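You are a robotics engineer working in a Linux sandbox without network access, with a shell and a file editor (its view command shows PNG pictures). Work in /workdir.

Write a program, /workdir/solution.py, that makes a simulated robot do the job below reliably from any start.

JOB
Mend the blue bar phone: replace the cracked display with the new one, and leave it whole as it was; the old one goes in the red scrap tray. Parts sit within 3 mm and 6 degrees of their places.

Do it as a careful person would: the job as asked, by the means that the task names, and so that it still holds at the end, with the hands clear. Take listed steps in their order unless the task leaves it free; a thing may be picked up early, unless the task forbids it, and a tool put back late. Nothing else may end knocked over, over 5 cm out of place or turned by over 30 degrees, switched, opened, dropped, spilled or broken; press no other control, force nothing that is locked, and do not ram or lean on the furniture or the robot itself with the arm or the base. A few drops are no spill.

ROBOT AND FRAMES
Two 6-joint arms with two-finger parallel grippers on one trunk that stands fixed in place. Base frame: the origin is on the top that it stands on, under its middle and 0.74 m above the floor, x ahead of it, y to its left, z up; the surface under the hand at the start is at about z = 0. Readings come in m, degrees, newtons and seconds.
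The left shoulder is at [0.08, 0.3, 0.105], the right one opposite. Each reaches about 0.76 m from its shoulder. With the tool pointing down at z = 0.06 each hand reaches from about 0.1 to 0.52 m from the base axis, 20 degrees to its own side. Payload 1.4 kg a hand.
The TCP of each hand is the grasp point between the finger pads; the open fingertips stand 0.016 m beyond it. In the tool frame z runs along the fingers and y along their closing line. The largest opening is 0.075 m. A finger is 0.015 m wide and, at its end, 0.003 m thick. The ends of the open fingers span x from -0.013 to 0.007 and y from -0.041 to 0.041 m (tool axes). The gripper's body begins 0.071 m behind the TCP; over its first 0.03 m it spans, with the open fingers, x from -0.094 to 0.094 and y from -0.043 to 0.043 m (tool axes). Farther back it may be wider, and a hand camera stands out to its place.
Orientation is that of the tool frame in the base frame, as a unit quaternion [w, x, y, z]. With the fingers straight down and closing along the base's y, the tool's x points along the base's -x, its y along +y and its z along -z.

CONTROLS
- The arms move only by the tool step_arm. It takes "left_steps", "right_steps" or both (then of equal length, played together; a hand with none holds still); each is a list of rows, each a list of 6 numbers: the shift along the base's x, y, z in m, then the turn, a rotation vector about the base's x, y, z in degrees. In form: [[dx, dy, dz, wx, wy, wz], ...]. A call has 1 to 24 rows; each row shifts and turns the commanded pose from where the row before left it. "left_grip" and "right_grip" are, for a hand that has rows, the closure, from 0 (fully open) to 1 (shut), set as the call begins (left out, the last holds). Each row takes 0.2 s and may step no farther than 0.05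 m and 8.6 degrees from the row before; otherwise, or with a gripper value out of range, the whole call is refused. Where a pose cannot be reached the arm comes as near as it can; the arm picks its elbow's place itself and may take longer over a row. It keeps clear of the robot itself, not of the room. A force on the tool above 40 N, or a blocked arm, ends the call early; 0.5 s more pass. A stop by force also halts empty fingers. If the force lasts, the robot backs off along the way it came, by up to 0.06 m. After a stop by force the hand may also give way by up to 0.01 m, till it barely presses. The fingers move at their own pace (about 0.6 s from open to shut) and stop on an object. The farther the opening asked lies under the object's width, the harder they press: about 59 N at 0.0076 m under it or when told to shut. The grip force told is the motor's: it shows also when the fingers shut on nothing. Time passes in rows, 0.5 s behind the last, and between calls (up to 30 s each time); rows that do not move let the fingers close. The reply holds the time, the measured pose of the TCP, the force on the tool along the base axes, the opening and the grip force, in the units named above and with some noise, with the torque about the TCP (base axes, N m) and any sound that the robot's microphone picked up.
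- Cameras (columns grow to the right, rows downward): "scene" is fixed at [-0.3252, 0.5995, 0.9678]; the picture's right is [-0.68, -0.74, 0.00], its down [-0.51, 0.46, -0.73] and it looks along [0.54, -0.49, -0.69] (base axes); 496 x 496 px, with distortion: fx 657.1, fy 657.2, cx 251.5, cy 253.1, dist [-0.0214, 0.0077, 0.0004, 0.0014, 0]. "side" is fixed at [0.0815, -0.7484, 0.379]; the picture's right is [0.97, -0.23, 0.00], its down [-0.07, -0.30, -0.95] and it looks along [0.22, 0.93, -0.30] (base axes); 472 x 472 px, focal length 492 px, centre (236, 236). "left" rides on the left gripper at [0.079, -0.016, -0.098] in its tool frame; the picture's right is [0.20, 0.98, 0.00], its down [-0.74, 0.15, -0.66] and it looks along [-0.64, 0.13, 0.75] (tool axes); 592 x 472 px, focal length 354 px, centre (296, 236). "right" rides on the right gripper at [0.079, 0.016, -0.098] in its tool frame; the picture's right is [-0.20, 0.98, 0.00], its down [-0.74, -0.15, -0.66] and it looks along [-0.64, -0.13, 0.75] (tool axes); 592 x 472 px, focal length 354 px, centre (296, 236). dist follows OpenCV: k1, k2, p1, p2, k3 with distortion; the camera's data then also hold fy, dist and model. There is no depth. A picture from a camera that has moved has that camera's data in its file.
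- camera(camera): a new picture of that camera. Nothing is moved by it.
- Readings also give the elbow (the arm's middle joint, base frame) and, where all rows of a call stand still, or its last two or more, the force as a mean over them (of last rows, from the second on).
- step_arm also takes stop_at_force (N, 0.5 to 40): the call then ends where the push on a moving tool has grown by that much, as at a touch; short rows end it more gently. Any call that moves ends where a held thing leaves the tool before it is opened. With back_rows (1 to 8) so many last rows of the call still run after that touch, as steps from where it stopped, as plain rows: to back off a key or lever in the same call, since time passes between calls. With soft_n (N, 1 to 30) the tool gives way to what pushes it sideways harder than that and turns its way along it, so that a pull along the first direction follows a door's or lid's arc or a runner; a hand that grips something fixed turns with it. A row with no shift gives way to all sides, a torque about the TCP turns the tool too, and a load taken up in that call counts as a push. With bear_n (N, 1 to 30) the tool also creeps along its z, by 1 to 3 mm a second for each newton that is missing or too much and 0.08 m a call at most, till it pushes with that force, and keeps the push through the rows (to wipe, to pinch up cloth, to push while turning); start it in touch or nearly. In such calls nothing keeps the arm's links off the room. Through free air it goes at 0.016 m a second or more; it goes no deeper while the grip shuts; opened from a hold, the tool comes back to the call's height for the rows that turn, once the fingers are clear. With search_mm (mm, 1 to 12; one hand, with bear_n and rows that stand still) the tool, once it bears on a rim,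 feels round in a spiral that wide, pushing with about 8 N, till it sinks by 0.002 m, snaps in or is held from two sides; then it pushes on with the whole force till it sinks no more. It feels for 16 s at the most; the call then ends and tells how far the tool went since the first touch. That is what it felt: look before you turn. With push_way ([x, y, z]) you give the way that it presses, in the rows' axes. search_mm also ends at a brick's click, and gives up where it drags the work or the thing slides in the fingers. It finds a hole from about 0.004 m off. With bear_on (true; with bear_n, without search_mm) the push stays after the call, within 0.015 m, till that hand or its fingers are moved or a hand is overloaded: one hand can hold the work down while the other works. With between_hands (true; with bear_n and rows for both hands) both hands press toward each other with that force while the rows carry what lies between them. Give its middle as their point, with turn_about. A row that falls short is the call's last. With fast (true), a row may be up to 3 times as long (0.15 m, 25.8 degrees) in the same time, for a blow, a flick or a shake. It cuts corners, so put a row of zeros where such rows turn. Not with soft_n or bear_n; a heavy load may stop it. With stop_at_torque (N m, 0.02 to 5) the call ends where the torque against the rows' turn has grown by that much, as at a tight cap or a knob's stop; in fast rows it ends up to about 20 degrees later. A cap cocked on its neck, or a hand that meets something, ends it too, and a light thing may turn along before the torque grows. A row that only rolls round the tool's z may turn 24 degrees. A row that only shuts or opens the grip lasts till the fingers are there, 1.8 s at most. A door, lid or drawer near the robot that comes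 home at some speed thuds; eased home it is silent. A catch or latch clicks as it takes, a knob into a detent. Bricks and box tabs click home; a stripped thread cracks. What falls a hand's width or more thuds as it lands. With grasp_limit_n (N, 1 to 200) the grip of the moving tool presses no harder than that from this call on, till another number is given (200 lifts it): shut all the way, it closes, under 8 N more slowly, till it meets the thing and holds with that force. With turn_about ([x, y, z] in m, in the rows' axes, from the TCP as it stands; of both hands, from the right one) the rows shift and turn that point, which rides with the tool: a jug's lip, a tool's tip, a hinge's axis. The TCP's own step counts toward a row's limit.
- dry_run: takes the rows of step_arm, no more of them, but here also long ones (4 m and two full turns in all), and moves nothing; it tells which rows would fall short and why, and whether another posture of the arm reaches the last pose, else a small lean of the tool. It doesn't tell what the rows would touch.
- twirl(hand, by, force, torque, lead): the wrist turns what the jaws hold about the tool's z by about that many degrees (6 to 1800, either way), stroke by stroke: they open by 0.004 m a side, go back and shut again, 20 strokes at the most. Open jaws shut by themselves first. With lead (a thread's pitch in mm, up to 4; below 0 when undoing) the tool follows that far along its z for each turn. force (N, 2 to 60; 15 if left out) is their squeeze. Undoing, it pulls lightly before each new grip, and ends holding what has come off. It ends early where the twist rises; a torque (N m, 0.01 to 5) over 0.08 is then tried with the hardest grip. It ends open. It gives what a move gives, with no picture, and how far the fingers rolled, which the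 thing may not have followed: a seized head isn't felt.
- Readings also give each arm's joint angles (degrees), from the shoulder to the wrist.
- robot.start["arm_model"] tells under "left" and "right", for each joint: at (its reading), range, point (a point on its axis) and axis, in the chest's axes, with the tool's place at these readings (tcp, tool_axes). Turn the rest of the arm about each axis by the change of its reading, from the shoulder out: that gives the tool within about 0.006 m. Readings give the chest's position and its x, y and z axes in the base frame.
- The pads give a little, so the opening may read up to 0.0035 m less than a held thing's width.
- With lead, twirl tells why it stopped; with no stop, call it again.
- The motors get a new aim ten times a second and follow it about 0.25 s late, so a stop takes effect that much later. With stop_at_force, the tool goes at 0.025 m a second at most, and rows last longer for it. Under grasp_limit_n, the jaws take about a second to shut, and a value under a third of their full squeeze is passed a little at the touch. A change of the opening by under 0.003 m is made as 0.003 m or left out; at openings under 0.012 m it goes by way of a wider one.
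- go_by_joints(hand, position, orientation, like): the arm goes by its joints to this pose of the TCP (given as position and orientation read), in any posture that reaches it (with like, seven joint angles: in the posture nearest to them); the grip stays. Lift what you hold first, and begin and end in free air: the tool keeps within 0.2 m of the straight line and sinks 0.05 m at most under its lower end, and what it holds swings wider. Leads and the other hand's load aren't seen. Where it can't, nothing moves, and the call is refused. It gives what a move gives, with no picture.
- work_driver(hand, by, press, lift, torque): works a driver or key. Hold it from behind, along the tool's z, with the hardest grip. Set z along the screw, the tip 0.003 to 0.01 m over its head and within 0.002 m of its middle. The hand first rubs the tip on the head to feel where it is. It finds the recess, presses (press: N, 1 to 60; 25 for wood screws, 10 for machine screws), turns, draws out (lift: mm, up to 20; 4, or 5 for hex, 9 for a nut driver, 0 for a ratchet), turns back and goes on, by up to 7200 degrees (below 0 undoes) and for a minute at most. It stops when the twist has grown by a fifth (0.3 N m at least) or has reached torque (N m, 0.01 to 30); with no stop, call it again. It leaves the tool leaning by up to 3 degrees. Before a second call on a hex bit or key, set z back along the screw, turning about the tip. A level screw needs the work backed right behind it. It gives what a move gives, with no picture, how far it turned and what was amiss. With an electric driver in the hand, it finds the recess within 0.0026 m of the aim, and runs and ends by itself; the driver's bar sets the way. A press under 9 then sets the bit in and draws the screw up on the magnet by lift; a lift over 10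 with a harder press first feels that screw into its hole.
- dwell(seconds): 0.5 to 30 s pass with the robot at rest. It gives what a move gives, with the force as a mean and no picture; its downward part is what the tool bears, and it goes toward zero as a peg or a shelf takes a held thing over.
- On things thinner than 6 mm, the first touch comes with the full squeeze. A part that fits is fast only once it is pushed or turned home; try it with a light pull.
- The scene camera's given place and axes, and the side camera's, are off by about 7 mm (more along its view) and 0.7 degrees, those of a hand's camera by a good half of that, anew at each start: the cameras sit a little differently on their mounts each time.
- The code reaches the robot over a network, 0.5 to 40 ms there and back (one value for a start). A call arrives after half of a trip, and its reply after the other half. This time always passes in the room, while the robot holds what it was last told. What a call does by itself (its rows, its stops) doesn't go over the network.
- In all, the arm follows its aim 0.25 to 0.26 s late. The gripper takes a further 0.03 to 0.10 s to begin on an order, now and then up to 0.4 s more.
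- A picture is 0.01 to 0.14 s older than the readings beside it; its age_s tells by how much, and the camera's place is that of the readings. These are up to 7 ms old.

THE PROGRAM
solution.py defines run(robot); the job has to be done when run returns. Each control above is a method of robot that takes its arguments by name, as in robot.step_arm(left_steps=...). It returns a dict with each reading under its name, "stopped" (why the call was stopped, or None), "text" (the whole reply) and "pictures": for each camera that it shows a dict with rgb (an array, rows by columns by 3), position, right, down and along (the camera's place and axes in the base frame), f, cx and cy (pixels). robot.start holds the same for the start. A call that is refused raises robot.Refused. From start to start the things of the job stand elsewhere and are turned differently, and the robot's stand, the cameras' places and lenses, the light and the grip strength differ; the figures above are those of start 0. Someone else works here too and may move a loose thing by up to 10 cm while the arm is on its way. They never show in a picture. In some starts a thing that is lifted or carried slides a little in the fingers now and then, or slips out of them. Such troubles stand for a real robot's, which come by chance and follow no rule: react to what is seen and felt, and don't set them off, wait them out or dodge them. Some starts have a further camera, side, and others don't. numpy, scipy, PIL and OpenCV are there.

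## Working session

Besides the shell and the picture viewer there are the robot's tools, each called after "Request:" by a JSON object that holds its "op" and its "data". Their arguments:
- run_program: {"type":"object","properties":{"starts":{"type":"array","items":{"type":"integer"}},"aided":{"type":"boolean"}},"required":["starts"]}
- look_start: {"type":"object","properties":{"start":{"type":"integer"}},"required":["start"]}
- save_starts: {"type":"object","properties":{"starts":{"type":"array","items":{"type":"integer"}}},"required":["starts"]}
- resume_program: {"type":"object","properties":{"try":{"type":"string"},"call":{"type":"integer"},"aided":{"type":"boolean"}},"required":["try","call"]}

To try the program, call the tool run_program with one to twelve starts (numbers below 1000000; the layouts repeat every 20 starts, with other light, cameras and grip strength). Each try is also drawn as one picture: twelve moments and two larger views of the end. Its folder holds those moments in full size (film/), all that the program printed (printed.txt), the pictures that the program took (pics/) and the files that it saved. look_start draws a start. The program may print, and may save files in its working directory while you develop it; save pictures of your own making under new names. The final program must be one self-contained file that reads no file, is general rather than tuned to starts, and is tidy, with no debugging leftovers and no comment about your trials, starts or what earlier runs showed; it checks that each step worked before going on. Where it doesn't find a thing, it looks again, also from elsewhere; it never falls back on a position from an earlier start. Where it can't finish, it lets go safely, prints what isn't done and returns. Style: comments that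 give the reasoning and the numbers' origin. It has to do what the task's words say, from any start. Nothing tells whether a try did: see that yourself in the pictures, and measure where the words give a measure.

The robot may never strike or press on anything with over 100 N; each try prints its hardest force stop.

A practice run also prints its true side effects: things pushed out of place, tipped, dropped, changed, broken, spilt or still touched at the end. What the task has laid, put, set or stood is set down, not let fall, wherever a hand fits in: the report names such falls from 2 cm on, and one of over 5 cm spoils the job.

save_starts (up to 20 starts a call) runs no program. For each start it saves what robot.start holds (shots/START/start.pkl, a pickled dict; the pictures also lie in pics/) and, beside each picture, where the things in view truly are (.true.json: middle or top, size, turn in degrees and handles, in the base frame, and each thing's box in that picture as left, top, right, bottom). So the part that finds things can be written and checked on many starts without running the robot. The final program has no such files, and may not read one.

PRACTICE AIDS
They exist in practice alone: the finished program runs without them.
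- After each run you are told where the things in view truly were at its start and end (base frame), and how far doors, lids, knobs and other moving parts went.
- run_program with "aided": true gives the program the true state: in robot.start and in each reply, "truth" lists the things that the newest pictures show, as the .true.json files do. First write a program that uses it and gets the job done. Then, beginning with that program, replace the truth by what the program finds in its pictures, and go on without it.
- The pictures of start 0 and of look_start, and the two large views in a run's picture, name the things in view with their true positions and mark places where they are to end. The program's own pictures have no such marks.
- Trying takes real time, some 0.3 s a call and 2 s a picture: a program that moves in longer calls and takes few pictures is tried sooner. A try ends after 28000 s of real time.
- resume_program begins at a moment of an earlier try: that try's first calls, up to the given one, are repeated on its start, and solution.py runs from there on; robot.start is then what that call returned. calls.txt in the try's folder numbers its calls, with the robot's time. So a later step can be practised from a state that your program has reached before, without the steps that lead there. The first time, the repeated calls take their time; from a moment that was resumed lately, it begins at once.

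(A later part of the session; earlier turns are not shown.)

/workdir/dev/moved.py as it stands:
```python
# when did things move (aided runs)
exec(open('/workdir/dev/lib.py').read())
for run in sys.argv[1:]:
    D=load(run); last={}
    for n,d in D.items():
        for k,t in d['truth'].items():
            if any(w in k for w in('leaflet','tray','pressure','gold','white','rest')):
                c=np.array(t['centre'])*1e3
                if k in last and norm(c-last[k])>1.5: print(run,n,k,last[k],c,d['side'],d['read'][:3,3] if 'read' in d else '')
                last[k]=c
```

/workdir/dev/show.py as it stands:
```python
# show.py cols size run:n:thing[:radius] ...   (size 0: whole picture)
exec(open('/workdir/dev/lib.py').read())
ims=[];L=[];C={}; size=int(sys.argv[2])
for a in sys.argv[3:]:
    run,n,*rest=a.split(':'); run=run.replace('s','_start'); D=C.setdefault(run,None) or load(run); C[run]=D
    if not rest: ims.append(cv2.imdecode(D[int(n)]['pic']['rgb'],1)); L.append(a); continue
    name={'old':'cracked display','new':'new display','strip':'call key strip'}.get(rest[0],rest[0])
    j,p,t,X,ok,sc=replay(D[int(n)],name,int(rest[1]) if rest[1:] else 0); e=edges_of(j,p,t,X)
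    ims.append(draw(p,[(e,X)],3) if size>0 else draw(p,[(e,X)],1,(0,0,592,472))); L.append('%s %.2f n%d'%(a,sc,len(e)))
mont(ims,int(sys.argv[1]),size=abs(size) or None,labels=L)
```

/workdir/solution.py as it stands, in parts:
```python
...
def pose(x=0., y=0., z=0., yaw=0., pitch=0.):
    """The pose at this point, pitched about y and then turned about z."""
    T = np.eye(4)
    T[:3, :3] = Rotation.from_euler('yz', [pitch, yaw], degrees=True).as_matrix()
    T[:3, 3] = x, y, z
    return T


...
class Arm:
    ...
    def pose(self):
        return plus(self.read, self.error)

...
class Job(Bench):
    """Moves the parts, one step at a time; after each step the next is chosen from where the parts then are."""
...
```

```bash
cd /workdir/runs; grep 'see cracked' 049_start147/log.txt | tail -1 | cut -c1-160; grep -h 'lay .* cover' 049_start1[357]6/log.txt | cut -c1-80; for r in 049_start136 049_start158 049_start143 049_start145 047_start122; do echo == $r; grep -v 'would fall\|reaches\|nudge\|route\|relax\|settle\|see phone\|plan\|skim' $r/log.txt | grep -A14 'pick .* cracked' | grep 'pick\|steer\|grip \[0\|MISHAP' | head -9 | cut -c12-120; done; echo; for r in 04[4-9]_start*; do [ -f $r/log.txt ] && grep -v 'would fall\|reaches' $r/log.txt | awk '/pick .* cracked/{p=$4" "$9" "$10" "$11; n=0} /grip \[0.0 15.0\]/{if(p!=""){print p, $7; p=""}}' | head -1; done | sort | awk '{k=$3" "$4; a[k]=a[k]" "$5} END{for(k in a) print k":"a[k]}'
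```

```text
 155   258    #36 see cracked ok 0.89/0.70/25 (85 495 4.0 y96 t0.0) derr [0.1 -1.0 -2.7 -0.5 -0.1 0.0] true(74 503 4 y96 t0)
  71   164 lay  left cover table (190 74 0.0 y-2 t0.0)
  71   162 lay  left cover table (190 74 0.0 y-2 t0.0)
  71   164 lay  left cover table (190 71 0.0 y-2 t0.0)
== 049_start136
pick  left cracked display (-0 0 19.0 y0 t0.0)
   steer [1.0 0.8 0.5 0.0 0.3 0.3]
   grip [0.0 15.0] -> 43.2 at (231 -29 34.9 y-2 t0.3)
MISHAP the fingers missed the cracked display
pick  left cracked display (0 0 19.5 y-90 t0.0)
   steer [0.4 0.2 0.3 0.0 0.0 0.0]
   grip [0.0 15.0] -> 43.2 at (233 -29 35.5 y-92 t0.1)
   grip [0.0 22.0] -> 43.2 at (234 -29 35.9 y-92 t0.2)
== 049_start158
pick  right cracked display (-3 0 19.6 y0 t10.0)
   steer [0.0 1.1 0.2 0.1 0.1 0.0]
   grip [0.0 15.0] -> 43.1 at (229 -127 35.6 y-1 t10.1)
MISHAP the fingers missed the cracked display
pick  right cracked display (-0 -3 20.1 y90 t10.0)
   steer [0.1 0.3 0.3 0.0 0.2 0.1]
   grip [0.0 15.0] -> 43.1 at (232 -129 36.1 y89 t10.2)
   grip [0.0 22.0] -> 43.1 at (232 -129 36.0 y89 t10.2)
== 049_start143
pick  left cracked display (0 3 19.6 y-90 t10.0)
   steer [0.3 0.6 1.3 0.0 0.1 0.0]
   grip [0.0 15.0] -> 47.3 at (371 -71 34.8 y-88 t10.2)
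MISHAP the fingers missed the cracked display
pick  right cracked display (-0 -0 19.5 y90 t0.0)
   steer [0.7 0.9 0.2 0.2 0.2 0.1]
   grip [0.0 15.0] -> 43.2 at (371 -74 35.8 y92 t0.3)
   grip [0.0 22.0] -> 43.2 at (371 -74 35.8 y92 t0.3)
pick  left cracked display (0 0 19.5 y-90 t0.0)
== 049_start145
pick  left cracked display (-0 0 19.0 y0 t0.0)
   steer [0.7 0.1 0.2 0.1 0.1 0.1]
   grip [0.0 15.0] -> 43.3 at (275 -78 34.6 y2 t0.2)
MISHAP the fingers missed the cracked display
pick  left cracked display (0 0 19.5 y-90 t0.0)
   steer [0.1 1.1 0.1 0.0 0.0 0.3]
   grip [0.0 15.0] -> 43.3 at (277 -78 35.9 y-88 t0.1)
   grip [0.0 22.0] -> 42.9 at (277 -77 35.8 y-88 t0.1)
== 047_start122
pick  right cracked display (-0 0 19.0 y0 t0.0)
   steer [0.5 0.4 0.6 0.0 0.0 0.1]
   grip [0.0 15.0] -> 43.0 at (335 -129 34.8 y0 t0.0)
MISHAP the fingers missed the cracked display
pick  right cracked display (-0 -0 19.5 y90 t0.0)
   steer [0.1 1.0 0.1 0.2 0.1 0.4]
   grip [0.0 15.0] -> 43.2 at (337 -130 35.7 y90 t0.1)
   grip [0.0 22.0] -> 43.0 at (337 -130 35.8 y90 t0.1)

y-90 t10.0): 43.1 43.1 47.1 47.3
y-180 t20.0): 39.2
y0 t10.0): 39.0 39.0 39.1 39.1 39.1 39.3 39.3 43.1
y-90 t0.0): 43.0 43.0 43.2 43.2 47.3
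y-180 t10.0): 39.3 43.2
y0 t0.0): 39.0 39.2 39.2 39.3 39.3 39.3 39.4 39.4 39.4 43.1 43.2 43.3 39.0 39.1 39.2 39.2 39.2 39.2 39.2 39.3 39.3 39.3 39.3 39.4 39.4 39.4 39.6 43.0
```

```bash
cd /workdir/dev; sed -i "s/^_DROP = .*/_DROP = [('cracked display','lay'),('frame','insert')]/" src/z_debug.py; ./build.sh debug; cat >> /workdir/solution.py <<'E'
_ji2 = Job.__init__
def _jinit2(s, robot): _ji2(s, robot); s.blocked.append(pose(190, 74))
Job.__init__ = _jinit2
E
sed -i "s/^_DROP = .*/_DROP = []/" src/z_debug.py
```

```text
1749 /workdir/solution.py
```

Request:
{"op": "run_program", "data": {"starts": [136,156,196,178,167,166], "aided": true}}

```text
start 136: the program ran to its end; ended at 905 s after 670 calls; force stops 0; side effects: none; picture: runs/050_start136/film.png
truly, at the start (base frame, m): new display middle [0.111, -0.118, 0.003], turned -17.0 degrees; call key strip middle [0.2, -0.03, 0.026], turned -90.0 degrees; number keypad middle [0.17, -0.03, 0.026], turned -90.0 degrees; rear housing middle [0.206, -0.03, 0.014], turned -90.0 degrees; steel inner frame middle [0.206, -0.03, 0.02], turned -90.0 degrees; blue front cover middle [0.206, -0.03, 0.023], turned -90.0 degrees; cracked display middle [0.23, -0.03, 0.019], turned -90.0 degrees; scrap tray top [0.192, 0.153, 0.004], turned 160.0 degrees; red scrap tray middle [0.192, 0.153, 0.01], turned 160.0 degrees; red pressure plate middle [0.301, -0.47, 0.017], turned 0.0 degrees; screen press leaflet middle [0.469, -0.445, 0.133], turned -90.0 degrees; gold phone body middle [0.146, -0.43, 0.004], turned -90.0 degrees; bar phone leaflet middle [0.415, 0.032, 0.133], turned -81.0 degrees; new white screen middle [0.146, -0.52, 0.015], turned -90.0 degrees; screen rest middle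 [0.146, -0.52, 0.007], turned -90.0 degrees
truly, at the end (base frame, m): new display middle [0.23, -0.03, 0.019], turned -90.0 degrees; call key strip middle [0.2, -0.03, 0.026], turned -91.0 degrees; number keypad middle [0.17, -0.03, 0.026], turned -91.0 degrees; rear housing middle [0.206, -0.03, 0.014], turned -90.0 degrees; steel inner frame middle [0.206, -0.03, 0.02], turned -90.0 degrees; blue front cover middle [0.206, -0.03, 0.023], turned -90.0 degrees; cracked display middle [0.193, 0.153, 0.007], turned -20.0 degrees; scrap tray top [0.192, 0.153, 0.004], turned 160.0 degrees; gold phone body middle [0.146, -0.43, 0.004], turned -90.0 degrees; new white screen middle [0.146, -0.52, 0.015], turned -90.0 degrees; red pressure plate middle [0.301, -0.47, 0.017], turned 0.0 degrees; screen rest middle [0.146, -0.52, 0.007], turned -90.0 degrees; red scrap tray middle [0.192, 0.153, 0.01], turned 160.0 degrees; screen press leaflet middle [0.469, -0.445, 0.133], turned -90.0 degrees; bar phone leaflet middle [0.422, 0.029, 0.133], turned -83.0 degrees
again: the fingers missed the cracked display
again: the left arm: injected: the held thing left the tool
again: the right arm: injected: the held thing left the tool
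done
calls 670 pics 118 clock 905 cpu 120 real 1237

start 156: the program ran to its end; ended at 653 s after 416 calls; force stops 0; side effects: none; picture: runs/050_start156/film.png
truly, at the start (base frame, m): new display middle [0.111, -0.118, 0.003], turned -17.0 degrees; call key strip middle [0.2, -0.03, 0.026], turned -90.0 degrees; number keypad middle [0.17, -0.03, 0.026], turned -90.0 degrees; rear housing middle [0.206, -0.03, 0.014], turned -90.0 degrees; steel inner frame middle [0.206, -0.03, 0.02], turned -90.0 degrees; blue front cover middle [0.206, -0.03, 0.023], turned -90.0 degrees; cracked display middle [0.23, -0.03, 0.019], turned -90.0 degrees; scrap tray top [0.192, 0.153, 0.004], turned 160.0 degrees; red scrap tray middle [0.192, 0.153, 0.01], turned 160.0 degrees; red pressure plate middle [0.301, -0.47, 0.017], turned 0.0 degrees; screen press leaflet middle [0.469, -0.445, 0.133], turned -90.0 degrees; gold phone body middle [0.146, -0.43, 0.004], turned -90.0 degrees; bar phone leaflet middle [0.415, 0.032, 0.133], turned -81.0 degrees; new white screen middle [0.146, -0.52, 0.015], turned -90.0 degrees; screen rest middle [0.146, -0.52, 0.007], turned -90.0 degrees
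truly, at the end (base frame, m): new display middle [0.23, -0.029, 0.019], turned -90.0 degrees; call key strip middle [0.2, -0.03, 0.026], turned -90.0 degrees; number keypad middle [0.17, -0.03, 0.026], turned -90.0 degrees; rear housing middle [0.206, -0.03, 0.014], turned -90.0 degrees; steel inner frame middle [0.206, -0.03, 0.02], turned -90.0 degrees; blue front cover middle [0.206, -0.03, 0.023], turned -89.0 degrees; cracked display middle [0.209, 0.145, 0.007], turned -27.0 degrees; scrap tray top [0.192, 0.153, 0.004], turned 160.0 degrees; gold phone body middle [0.146, -0.43, 0.004], turned -90.0 degrees; new white screen middle [0.146, -0.52, 0.015], turned -90.0 degrees; screen rest middle [0.146, -0.52, 0.007], turned -90.0 degrees; red pressure plate middle [0.301, -0.47, 0.017], turned 0.0 degrees; red scrap tray middle [0.192, 0.153, 0.01], turned 160.0 degrees; screen press leaflet middle [0.469, -0.445, 0.133], turned -90.0 degrees; bar phone leaflet middle [0.422, 0.029, 0.133], turned -83.0 degrees
again: the fingers missed the cracked display
again: the left arm: injected: the held thing left the tool
again: the right arm: injected: the held thing left the tool
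done
calls 416 pics 83 clock 653 cpu 80 real 835

start 196: the program ran to its end; ended at 737 s after 488 calls; force stops 0; side effects: none; picture: runs/050_start196/film.png
truly, at the start (base frame, m): new display middle [0.111, -0.118, 0.003], turned -17.0 degrees; call key strip middle [0.2, -0.03, 0.026], turned -90.0 degrees; number keypad middle [0.17, -0.03, 0.026], turned -90.0 degrees; rear housing middle [0.206, -0.03, 0.014], turned -90.0 degrees; steel inner frame middle [0.206, -0.03, 0.02], turned -90.0 degrees; blue front cover middle [0.206, -0.03, 0.023], turned -90.0 degrees; cracked display middle [0.23, -0.03, 0.019], turned -90.0 degrees; scrap tray top [0.192, 0.153, 0.004], turned 160.0 degrees; red scrap tray middle [0.192, 0.153, 0.01], turned 160.0 degrees; red pressure plate middle [0.301, -0.47, 0.017], turned 0.0 degrees; screen press leaflet middle [0.469, -0.445, 0.133], turned -90.0 degrees; gold phone body middle [0.146, -0.43, 0.004], turned -90.0 degrees; bar phone leaflet middle [0.415, 0.032, 0.133], turned -81.0 degrees; new white screen middle [0.146, -0.52, 0.015], turned -90.0 degrees; screen rest middle [0.146, -0.52, 0.007], turned -90.0 degrees
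truly, at the end (base frame, m): new display middle [0.23, -0.03, 0.019], turned -91.0 degrees; call key strip middle [0.2, -0.03, 0.026], turned -90.0 degrees; number keypad middle [0.171, -0.03, 0.026], turned -90.0 degrees; rear housing middle [0.206, -0.03, 0.014], turned -90.0 degrees; steel inner frame middle [0.206, -0.03, 0.02], turned -90.0 degrees; blue front cover middle [0.206, -0.03, 0.023], turned -90.0 degrees; cracked display middle [0.194, 0.153, 0.007], turned -20.0 degrees; scrap tray top [0.192, 0.153, 0.004], turned 160.0 degrees; gold phone body middle [0.146, -0.43, 0.004], turned -90.0 degrees; new white screen middle [0.146, -0.52, 0.015], turned -90.0 degrees; red pressure plate middle [0.301, -0.47, 0.017], turned 0.0 degrees; screen rest middle [0.146, -0.52, 0.007], turned -90.0 degrees; red scrap tray middle [0.192, 0.153, 0.01], turned 160.0 degrees; screen press leaflet middle [0.469, -0.445, 0.133], turned -90.0 degrees; bar phone leaflet middle [0.423, 0.031, 0.133], turned -83.0 degrees
again: the fingers missed the cracked display
again: the left arm: injected: the held thing left the tool
again: the right arm: injected: the held thing left the tool
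done
calls 488 pics 91 clock 738 cpu 103 real 979

start 178: the program ran to its end; ended at 762 s after 545 calls; force stops 0; side effects: none; picture: runs/050_start178/film.png
truly, at the start (base frame, m): new display middle [0.188, -0.002, 0.003], turned 120.0 degrees; call key strip middle [0.2, -0.13, 0.026], turned -90.0 degrees; number keypad middle [0.17, -0.13, 0.026], turned -90.0 degrees; rear housing middle [0.206, -0.13, 0.014], turned -90.0 degrees; steel inner frame middle [0.206, -0.13, 0.02], turned -90.0 degrees; blue front cover middle [0.206, -0.13, 0.023], turned -90.0 degrees; cracked display middle [0.23, -0.13, 0.019], turned -90.0 degrees; scrap tray top [0.138, 0.172, 0.004], turned -56.0 degrees; bar phone leaflet middle [0.411, -0.084, 0.133], turned -95.0 degrees; red scrap tray middle [0.138, 0.172, 0.01], turned -56.0 degrees; screen press leaflet middle [0.469, -0.545, 0.133], turned -90.0 degrees; gold phone body middle [0.146, -0.53, 0.004], turned -90.0 degrees; red pressure plate middle [0.301, -0.57, 0.017], turned 0.0 degrees; new white screen middle [0.146, -0.62, 0.015], turned -90.0 degrees; screen rest middle [0.146, -0.62, 0.007], turned -90.0 degrees
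truly, at the end (base frame, m): new display middle [0.23, -0.129, 0.019], turned -90.0 degrees; earpiece middle [0.258, -0.13, 0.025], turned -90.0 degrees; call key strip middle [0.2, -0.13, 0.026], turned -90.0 degrees; number keypad middle [0.171, -0.13, 0.026], turned -90.0 degrees; rear housing middle [0.206, -0.13, 0.014], turned -90.0 degrees; steel inner frame middle [0.206, -0.13, 0.02], turned -90.0 degrees; blue front cover middle [0.206, -0.13, 0.023], turned -90.0 degrees; cracked display middle [0.14, 0.172, 0.007], turned 34.0 degrees; scrap tray top [0.138, 0.172, 0.004], turned -56.0 degrees; gold phone body middle [0.146, -0.53, 0.004], turned -90.0 degrees; red pressure plate middle [0.301, -0.57, 0.017], turned 0.0 degrees; new white screen middle [0.146, -0.62, 0.015], turned -90.0 degrees; screen rest middle [0.146, -0.62, 0.007], turned -90.0 degrees; red scrap tray middle [0.138, 0.172, 0.01], turned -56.0 degrees; screen press leaflet middle [0.469, -0.545, 0.133], turned -90.0 degrees; bar phone leaflet middle [0.429, -0.085, 0.133], turned -91.0 degrees
again: the right arm: stopped in row 14 (right hand): the held thing left the
again: the right arm: injected: the held thing left the tool
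done
calls 545 pics 105 clock 762 cpu 94 real 1001

start 167: the program ran to its end; ended at 651 s after 481 calls; force stops 0; side effects: none; picture: runs/050_start167/film.png
truly, at the start (base frame, m): new display middle [0.257, 0.337, 0.003], turned -13.0 degrees; call key strip middle [0.25, 0.12, 0.026], turned -90.0 degrees; number keypad middle [0.22, 0.12, 0.026], turned -90.0 degrees; rear housing middle [0.256, 0.12, 0.014], turned -90.0 degrees; steel inner frame middle [0.256, 0.12, 0.02], turned -90.0 degrees; blue front cover middle [0.256, 0.12, 0.023], turned -90.0 degrees; cracked display middle [0.28, 0.12, 0.019], turned -90.0 degrees; scrap tray top [0.077, 0.494, 0.004], turned -85.0 degrees; bar phone leaflet middle [0.495, 0.365, 0.133], turned -88.0 degrees; screen press leaflet middle [0.519, -0.295, 0.133], turned -90.0 degrees; red pressure plate middle [0.351, -0.32, 0.017], turned 0.0 degrees; gold phone body middle [0.196, -0.28, 0.004], turned -90.0 degrees; new white screen middle [0.196, -0.37, 0.015], turned -90.0 degrees; screen rest middle [0.196, -0.37, 0.007], turned -90.0 degrees; red scrap tray middle [0.077, 0.494, 0.01], turned -85.0 degrees
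truly, at the end (base frame, m): new display middle [0.28, 0.12, 0.019], turned -90.0 degrees; earpiece middle [0.307, 0.12, 0.025], turned -90.0 degrees; call key strip middle [0.25, 0.12, 0.026], turned -90.0 degrees; number keypad middle [0.22, 0.12, 0.026], turned -90.0 degrees; rear housing middle [0.256, 0.12, 0.014], turned -90.0 degrees; steel inner frame middle [0.256, 0.12, 0.02], turned -90.0 degrees; blue front cover middle [0.256, 0.12, 0.023], turned -90.0 degrees; cracked display middle [0.077, 0.495, 0.007], turned 5.0 degrees; scrap tray top [0.077, 0.494, 0.004], turned -85.0 degrees; new white screen middle [0.196, -0.37, 0.015], turned -90.0 degrees; screen rest middle [0.196, -0.37, 0.007], turned -90.0 degrees; gold phone body middle [0.196, -0.28, 0.004], turned -90.0 degrees; red scrap tray middle [0.077, 0.494, 0.01], turned -85.0 degrees; red pressure plate middle [0.351, -0.32, 0.017], turned 0.0 degrees; bar phone leaflet middle [0.495, 0.365, 0.133], turned -88.0 degrees; screen press leaflet middle [0.519, -0.295, 0.133], turned -90.0 degrees
again: the left arm: injected: the held thing left the tool
again: the tray has moved
done
calls 481 pics 101 clock 651 cpu 82 real 828

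start 166: the program ran to its end; ended at 1104 s after 714 calls; force stops 0; side effects: none; picture: runs/050_start166/film.png
truly, at the start (base frame, m): new display middle [0.253, -0.119, 0.003], turned -154.0 degrees; call key strip middle [0.2, -0.03, 0.026], turned -90.0 degrees; number keypad middle [0.17, -0.03, 0.026], turned -90.0 degrees; rear housing middle [0.206, -0.03, 0.014], turned -90.0 degrees; steel inner frame middle [0.206, -0.03, 0.02], turned -90.0 degrees; blue front cover middle [0.206, -0.03, 0.023], turned -90.0 degrees; cracked display middle [0.23, -0.03, 0.019], turned -90.0 degrees; scrap tray top [0.248, 0.131, 0.004], turned 148.0 degrees; red pressure plate middle [0.301, -0.47, 0.017], turned 0.0 degrees; screen press leaflet middle [0.469, -0.445, 0.133], turned -90.0 degrees; gold phone body middle [0.146, -0.43, 0.004], turned -90.0 degrees; red scrap tray middle [0.248, 0.131, 0.01], turned 148.0 degrees; bar phone leaflet middle [0.454, 0.007, 0.133], turned -89.0 degrees; new white screen middle [0.146, -0.52, 0.015], turned -90.0 degrees; screen rest middle [0.146, -0.52, 0.007], turned -90.0 degrees
truly, at the end (base frame, m): new display middle [0.23, -0.03, 0.019], turned -90.0 degrees; call key strip middle [0.2, -0.03, 0.026], turned -90.0 degrees; number keypad middle [0.17, -0.03, 0.026], turned -90.0 degrees; rear housing middle [0.206, -0.03, 0.014], turned -90.0 degrees; steel inner frame middle [0.206, -0.03, 0.02], turned -90.0 degrees; blue front cover middle [0.206, -0.03, 0.023], turned -90.0 degrees; cracked display middle [0.25, 0.133, 0.007], turned 178.0 degrees; scrap tray top [0.249, 0.131, 0.004], turned 148.0 degrees; gold phone body middle [0.146, -0.43, 0.004], turned -90.0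 degrees; new white screen middle [0.146, -0.52, 0.015], turned -90.0 degrees; red pressure plate middle [0.301, -0.47, 0.017], turned 0.0 degrees; screen rest middle [0.146, -0.52, 0.007], turned -90.0 degrees; screen press leaflet middle [0.469, -0.445, 0.133], turned -90.0 degrees; red scrap tray middle [0.249, 0.131, 0.01], turned 148.0 degrees
again: the left arm: injected: the held thing left the tool
again: the right arm: injected: the held thing left the tool
again: the call key strip is not where it was
again: the call key strip has moved
again: the fingers missed the call key strip
done
calls 714 pics 126 clock 1104 cpu 143 real 1345
```

```bash
cd /workdir/dev; python3 moved.py $(cd ../runs; ls -d 050_start*) | grep leaflet | cut -c1-150; for r in 136 156 196 178; do grep -h 'lay .* cover\|lay .* frame' ../runs/050_start$r/log.txt | cut -c1-70 | tr '\n' ';'; echo; done
```

```text
050_start136 24 bar phone leaflet [415.  32. 133.] [422.  29. 133.] left [227.3 267.8  68.4]
050_start156 76 bar phone leaflet [415.  32. 133.] [421.  29. 133.] left [220.1 263.7  20.8]
050_start178 87 bar phone leaflet [413. -84. 133.] [419. -86. 133.] right [ 206.7 -233.7   33.7]
050_start178 88 bar phone leaflet [419. -86. 133.] [428. -86. 133.] right [ 206.2 -232.7   18.7]
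050_start196 24 bar phone leaflet [415.  32. 133.] [423.  31. 133.] left [223.5 258.3  71.8]
  75   161 lay  left cover table (220 269 0.0 y-2 t0.0); 110   208 lay  right frame table (220 -130 0.0 y-2 t0.0); 352   564 lay  right frame table (220 -130 0.0 y2 t0.0);
  88   174 lay  left cover table (220 263 0.0 y-2 t0.0); 123   222 lay  right frame table (220 -130 0.0 y-2 t0.0); 276   475 lay  right frame table (220 -130 0.0 y-2 t0.0);
  71   159 lay  left cover table (217 263 0.0 y-3 t0.0); 110   212 lay  right frame table (220 -127 0.0 y-2 t0.0); 339   549 lay  right frame table (220 -127 0.0 y-5 t0.0);
  70   150 lay  right cover table (97 -49 0.0 y58 t0.0); 108   192 lay  right frame table (202 -229 0.0 y-2 t0.0); 164   280 lay  right frame table (205 -229 0.0 y-3 t0.0); 400   600 lay  right frame table (205 -232 0.0 y-1 t0.0);
```

```bash
cd /workdir/dev; grep -v 'would fall\|reaches\|nudge\|relax\|settle' ../runs/050_start178/log.txt | grep -B12 -A6 '#87 see' | cut -c1-170 | head -34; python3 show.py 3 0 050s178:86 050s178:87 050s178:88
```

```text
 425   626 check  new display
 427   630    route strayed 3.1 [0.7 -1.5 2.6 0.1 0.1 -0.1]
 428   630    #85 see phone ok 0.99/0.15/2 (205 -128 0.0 y-2 t0.0) derr [7.2 3.6 0.5 1.3 -1.6 0.3] true(206 -130 8 y0 t0)
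 428   630    misfit new dis [0.39 0.00] [0.14 0.38 0.00 0.00 0.00 -0.03] TRUE rel [0.0 1.0 0.0] tilt 0 z [0.016, 0.022]
 428   630    confirm #85 new display True score 0.84
 428   630    judge new display phone TRUE rel [0.0 1.0 0.0] tilt 0 z [0.016, 0.022]
 430   630    plan right grasp(-3 0 19.0 y0 t20.0) -> phone (205 -128 16.3 y-2 t0.0) spare 7
 430   630 pick  right frame (-3 0 19.0 y0 t20.0)
 432   637    route strayed 5.2 [3.7 -0.4 3.6 0.3 -0.9 0.1]
 433   638    grip [65.3] -> 65.0 at (219 -237 74.3 y-1 t19.2)
 434   638    #86 see frame ok 0.96/0.55/2 (207 -236 0.0 y-0 t0.0) derr [-1.7 -0.4 1.6 -0.2 1.1 -0.0] true(208 -233 0 y2 t0)
 436   642    grip [61.4] -> 61.0 at (209 -236 35.0 y-0 t18.6)
 437   642    #87 see frame ok 0.91/0.57/25 (207 -234 0.0 y0 t0.0) derr [0.2 0.2 0.4 0.1 -0.1 -0.0] true(208 -233 0 y2 t0)
 442   646    #88 see frame ok 0.90/0.56/25 (208 -235 0.0 y-0 t0.0) derr [0.1 -0.1 -0.6 -0.1 -0.2 -0.0] true(208 -233 0 y2 t0)
 447   651    #89 see frame ok 0.89/0.55/25 (208 -234 0.0 y-0 t0.0) derr [-0.2 0.1 0.3 0.1 0.1 0.0] true(208 -233 0 y2 t0)
 452   655    #90 see frame ok 0.88/0.57/25 (207 -234 0.0 y-0 t0.0) derr [-0.0 -0.1 -0.2 -0.1 -0.1 -0.0] true(208 -233 0 y2 t0)
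 457   659    #91 see frame ok 0.90/0.56/25 (207 -235 0.0 y-0 t0.0) derr [-0.1 -0.1 0.1 -0.1 -0.1 -0.0] true(208 -233 0 y2 t0)
 457   659    steer [2.8 0.7 1.7 0.1 0.8 0.1]
 458   662    grip [0.0 15.0] -> 50.8 at (208 -235 19.9 y-0 t19.2)
```

View /tmp/m.png

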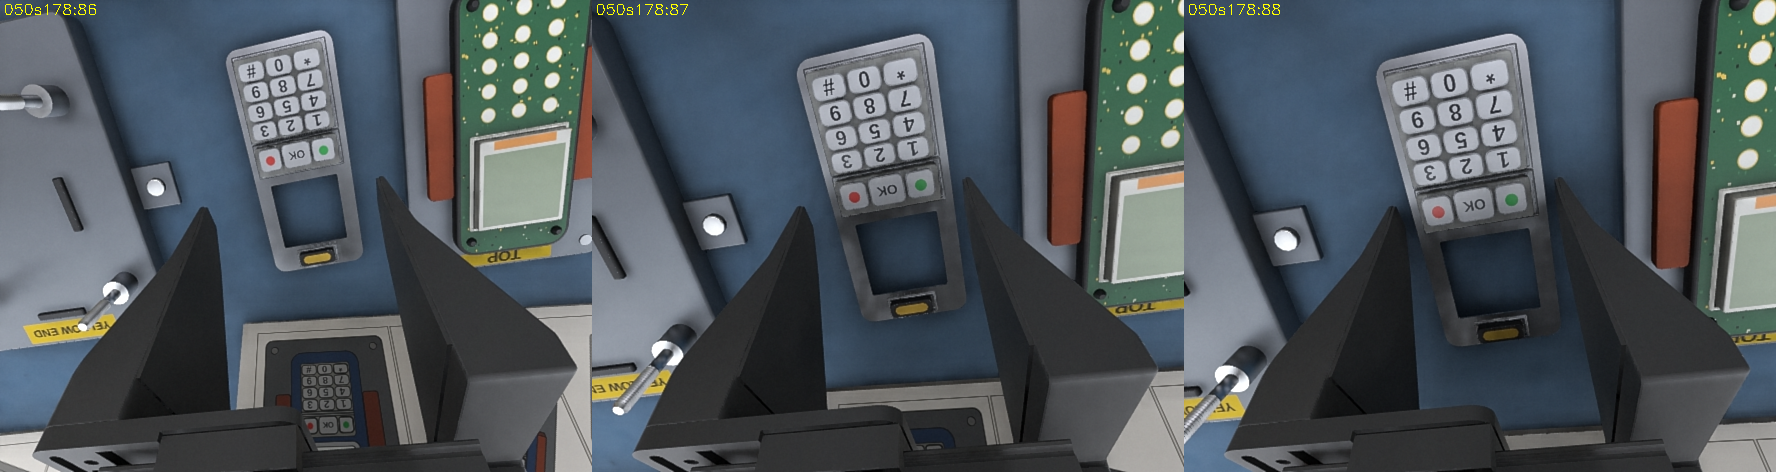

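```bash
cd /workdir/dev; cat build.sh; ./build.sh; wc -l /workdir/solution.py; grep -n "_DROP\|pickle\|log(\|truth\|open(" /workdir/solution.py; python3 -m pyflakes /workdir/solution.py; ls /workdir/runs | tail -8
```

```text
#!/bin/sh
cd /workdir/dev/src
cat a_geom.py b_models.py c_vision.py d_arm.py e_bench.py f_job.py > /workdir/solution.py
[ "$1" = debug ] && cat z_debug.py >> /workdir/solution.py
python3 -m py_compile /workdir/solution.py && wc -l /workdir/solution.py
1587 /workdir/solution.py
1587 /workdir/solution.py
214:    return np.mean(abs(np.diff(np.log(rgb[:, 1].clip(0) + 10), 2)) > .12)
377:        colours = cv2.GaussianBlur(np.log(np.maximum(self.sample(pixels), 0) + 20), (0, 0), .6)
049_start158
049_start176
050_start136
050_start156
050_start166
050_start167
050_start178
050_start196
python3.13: No module named pyflakes
```

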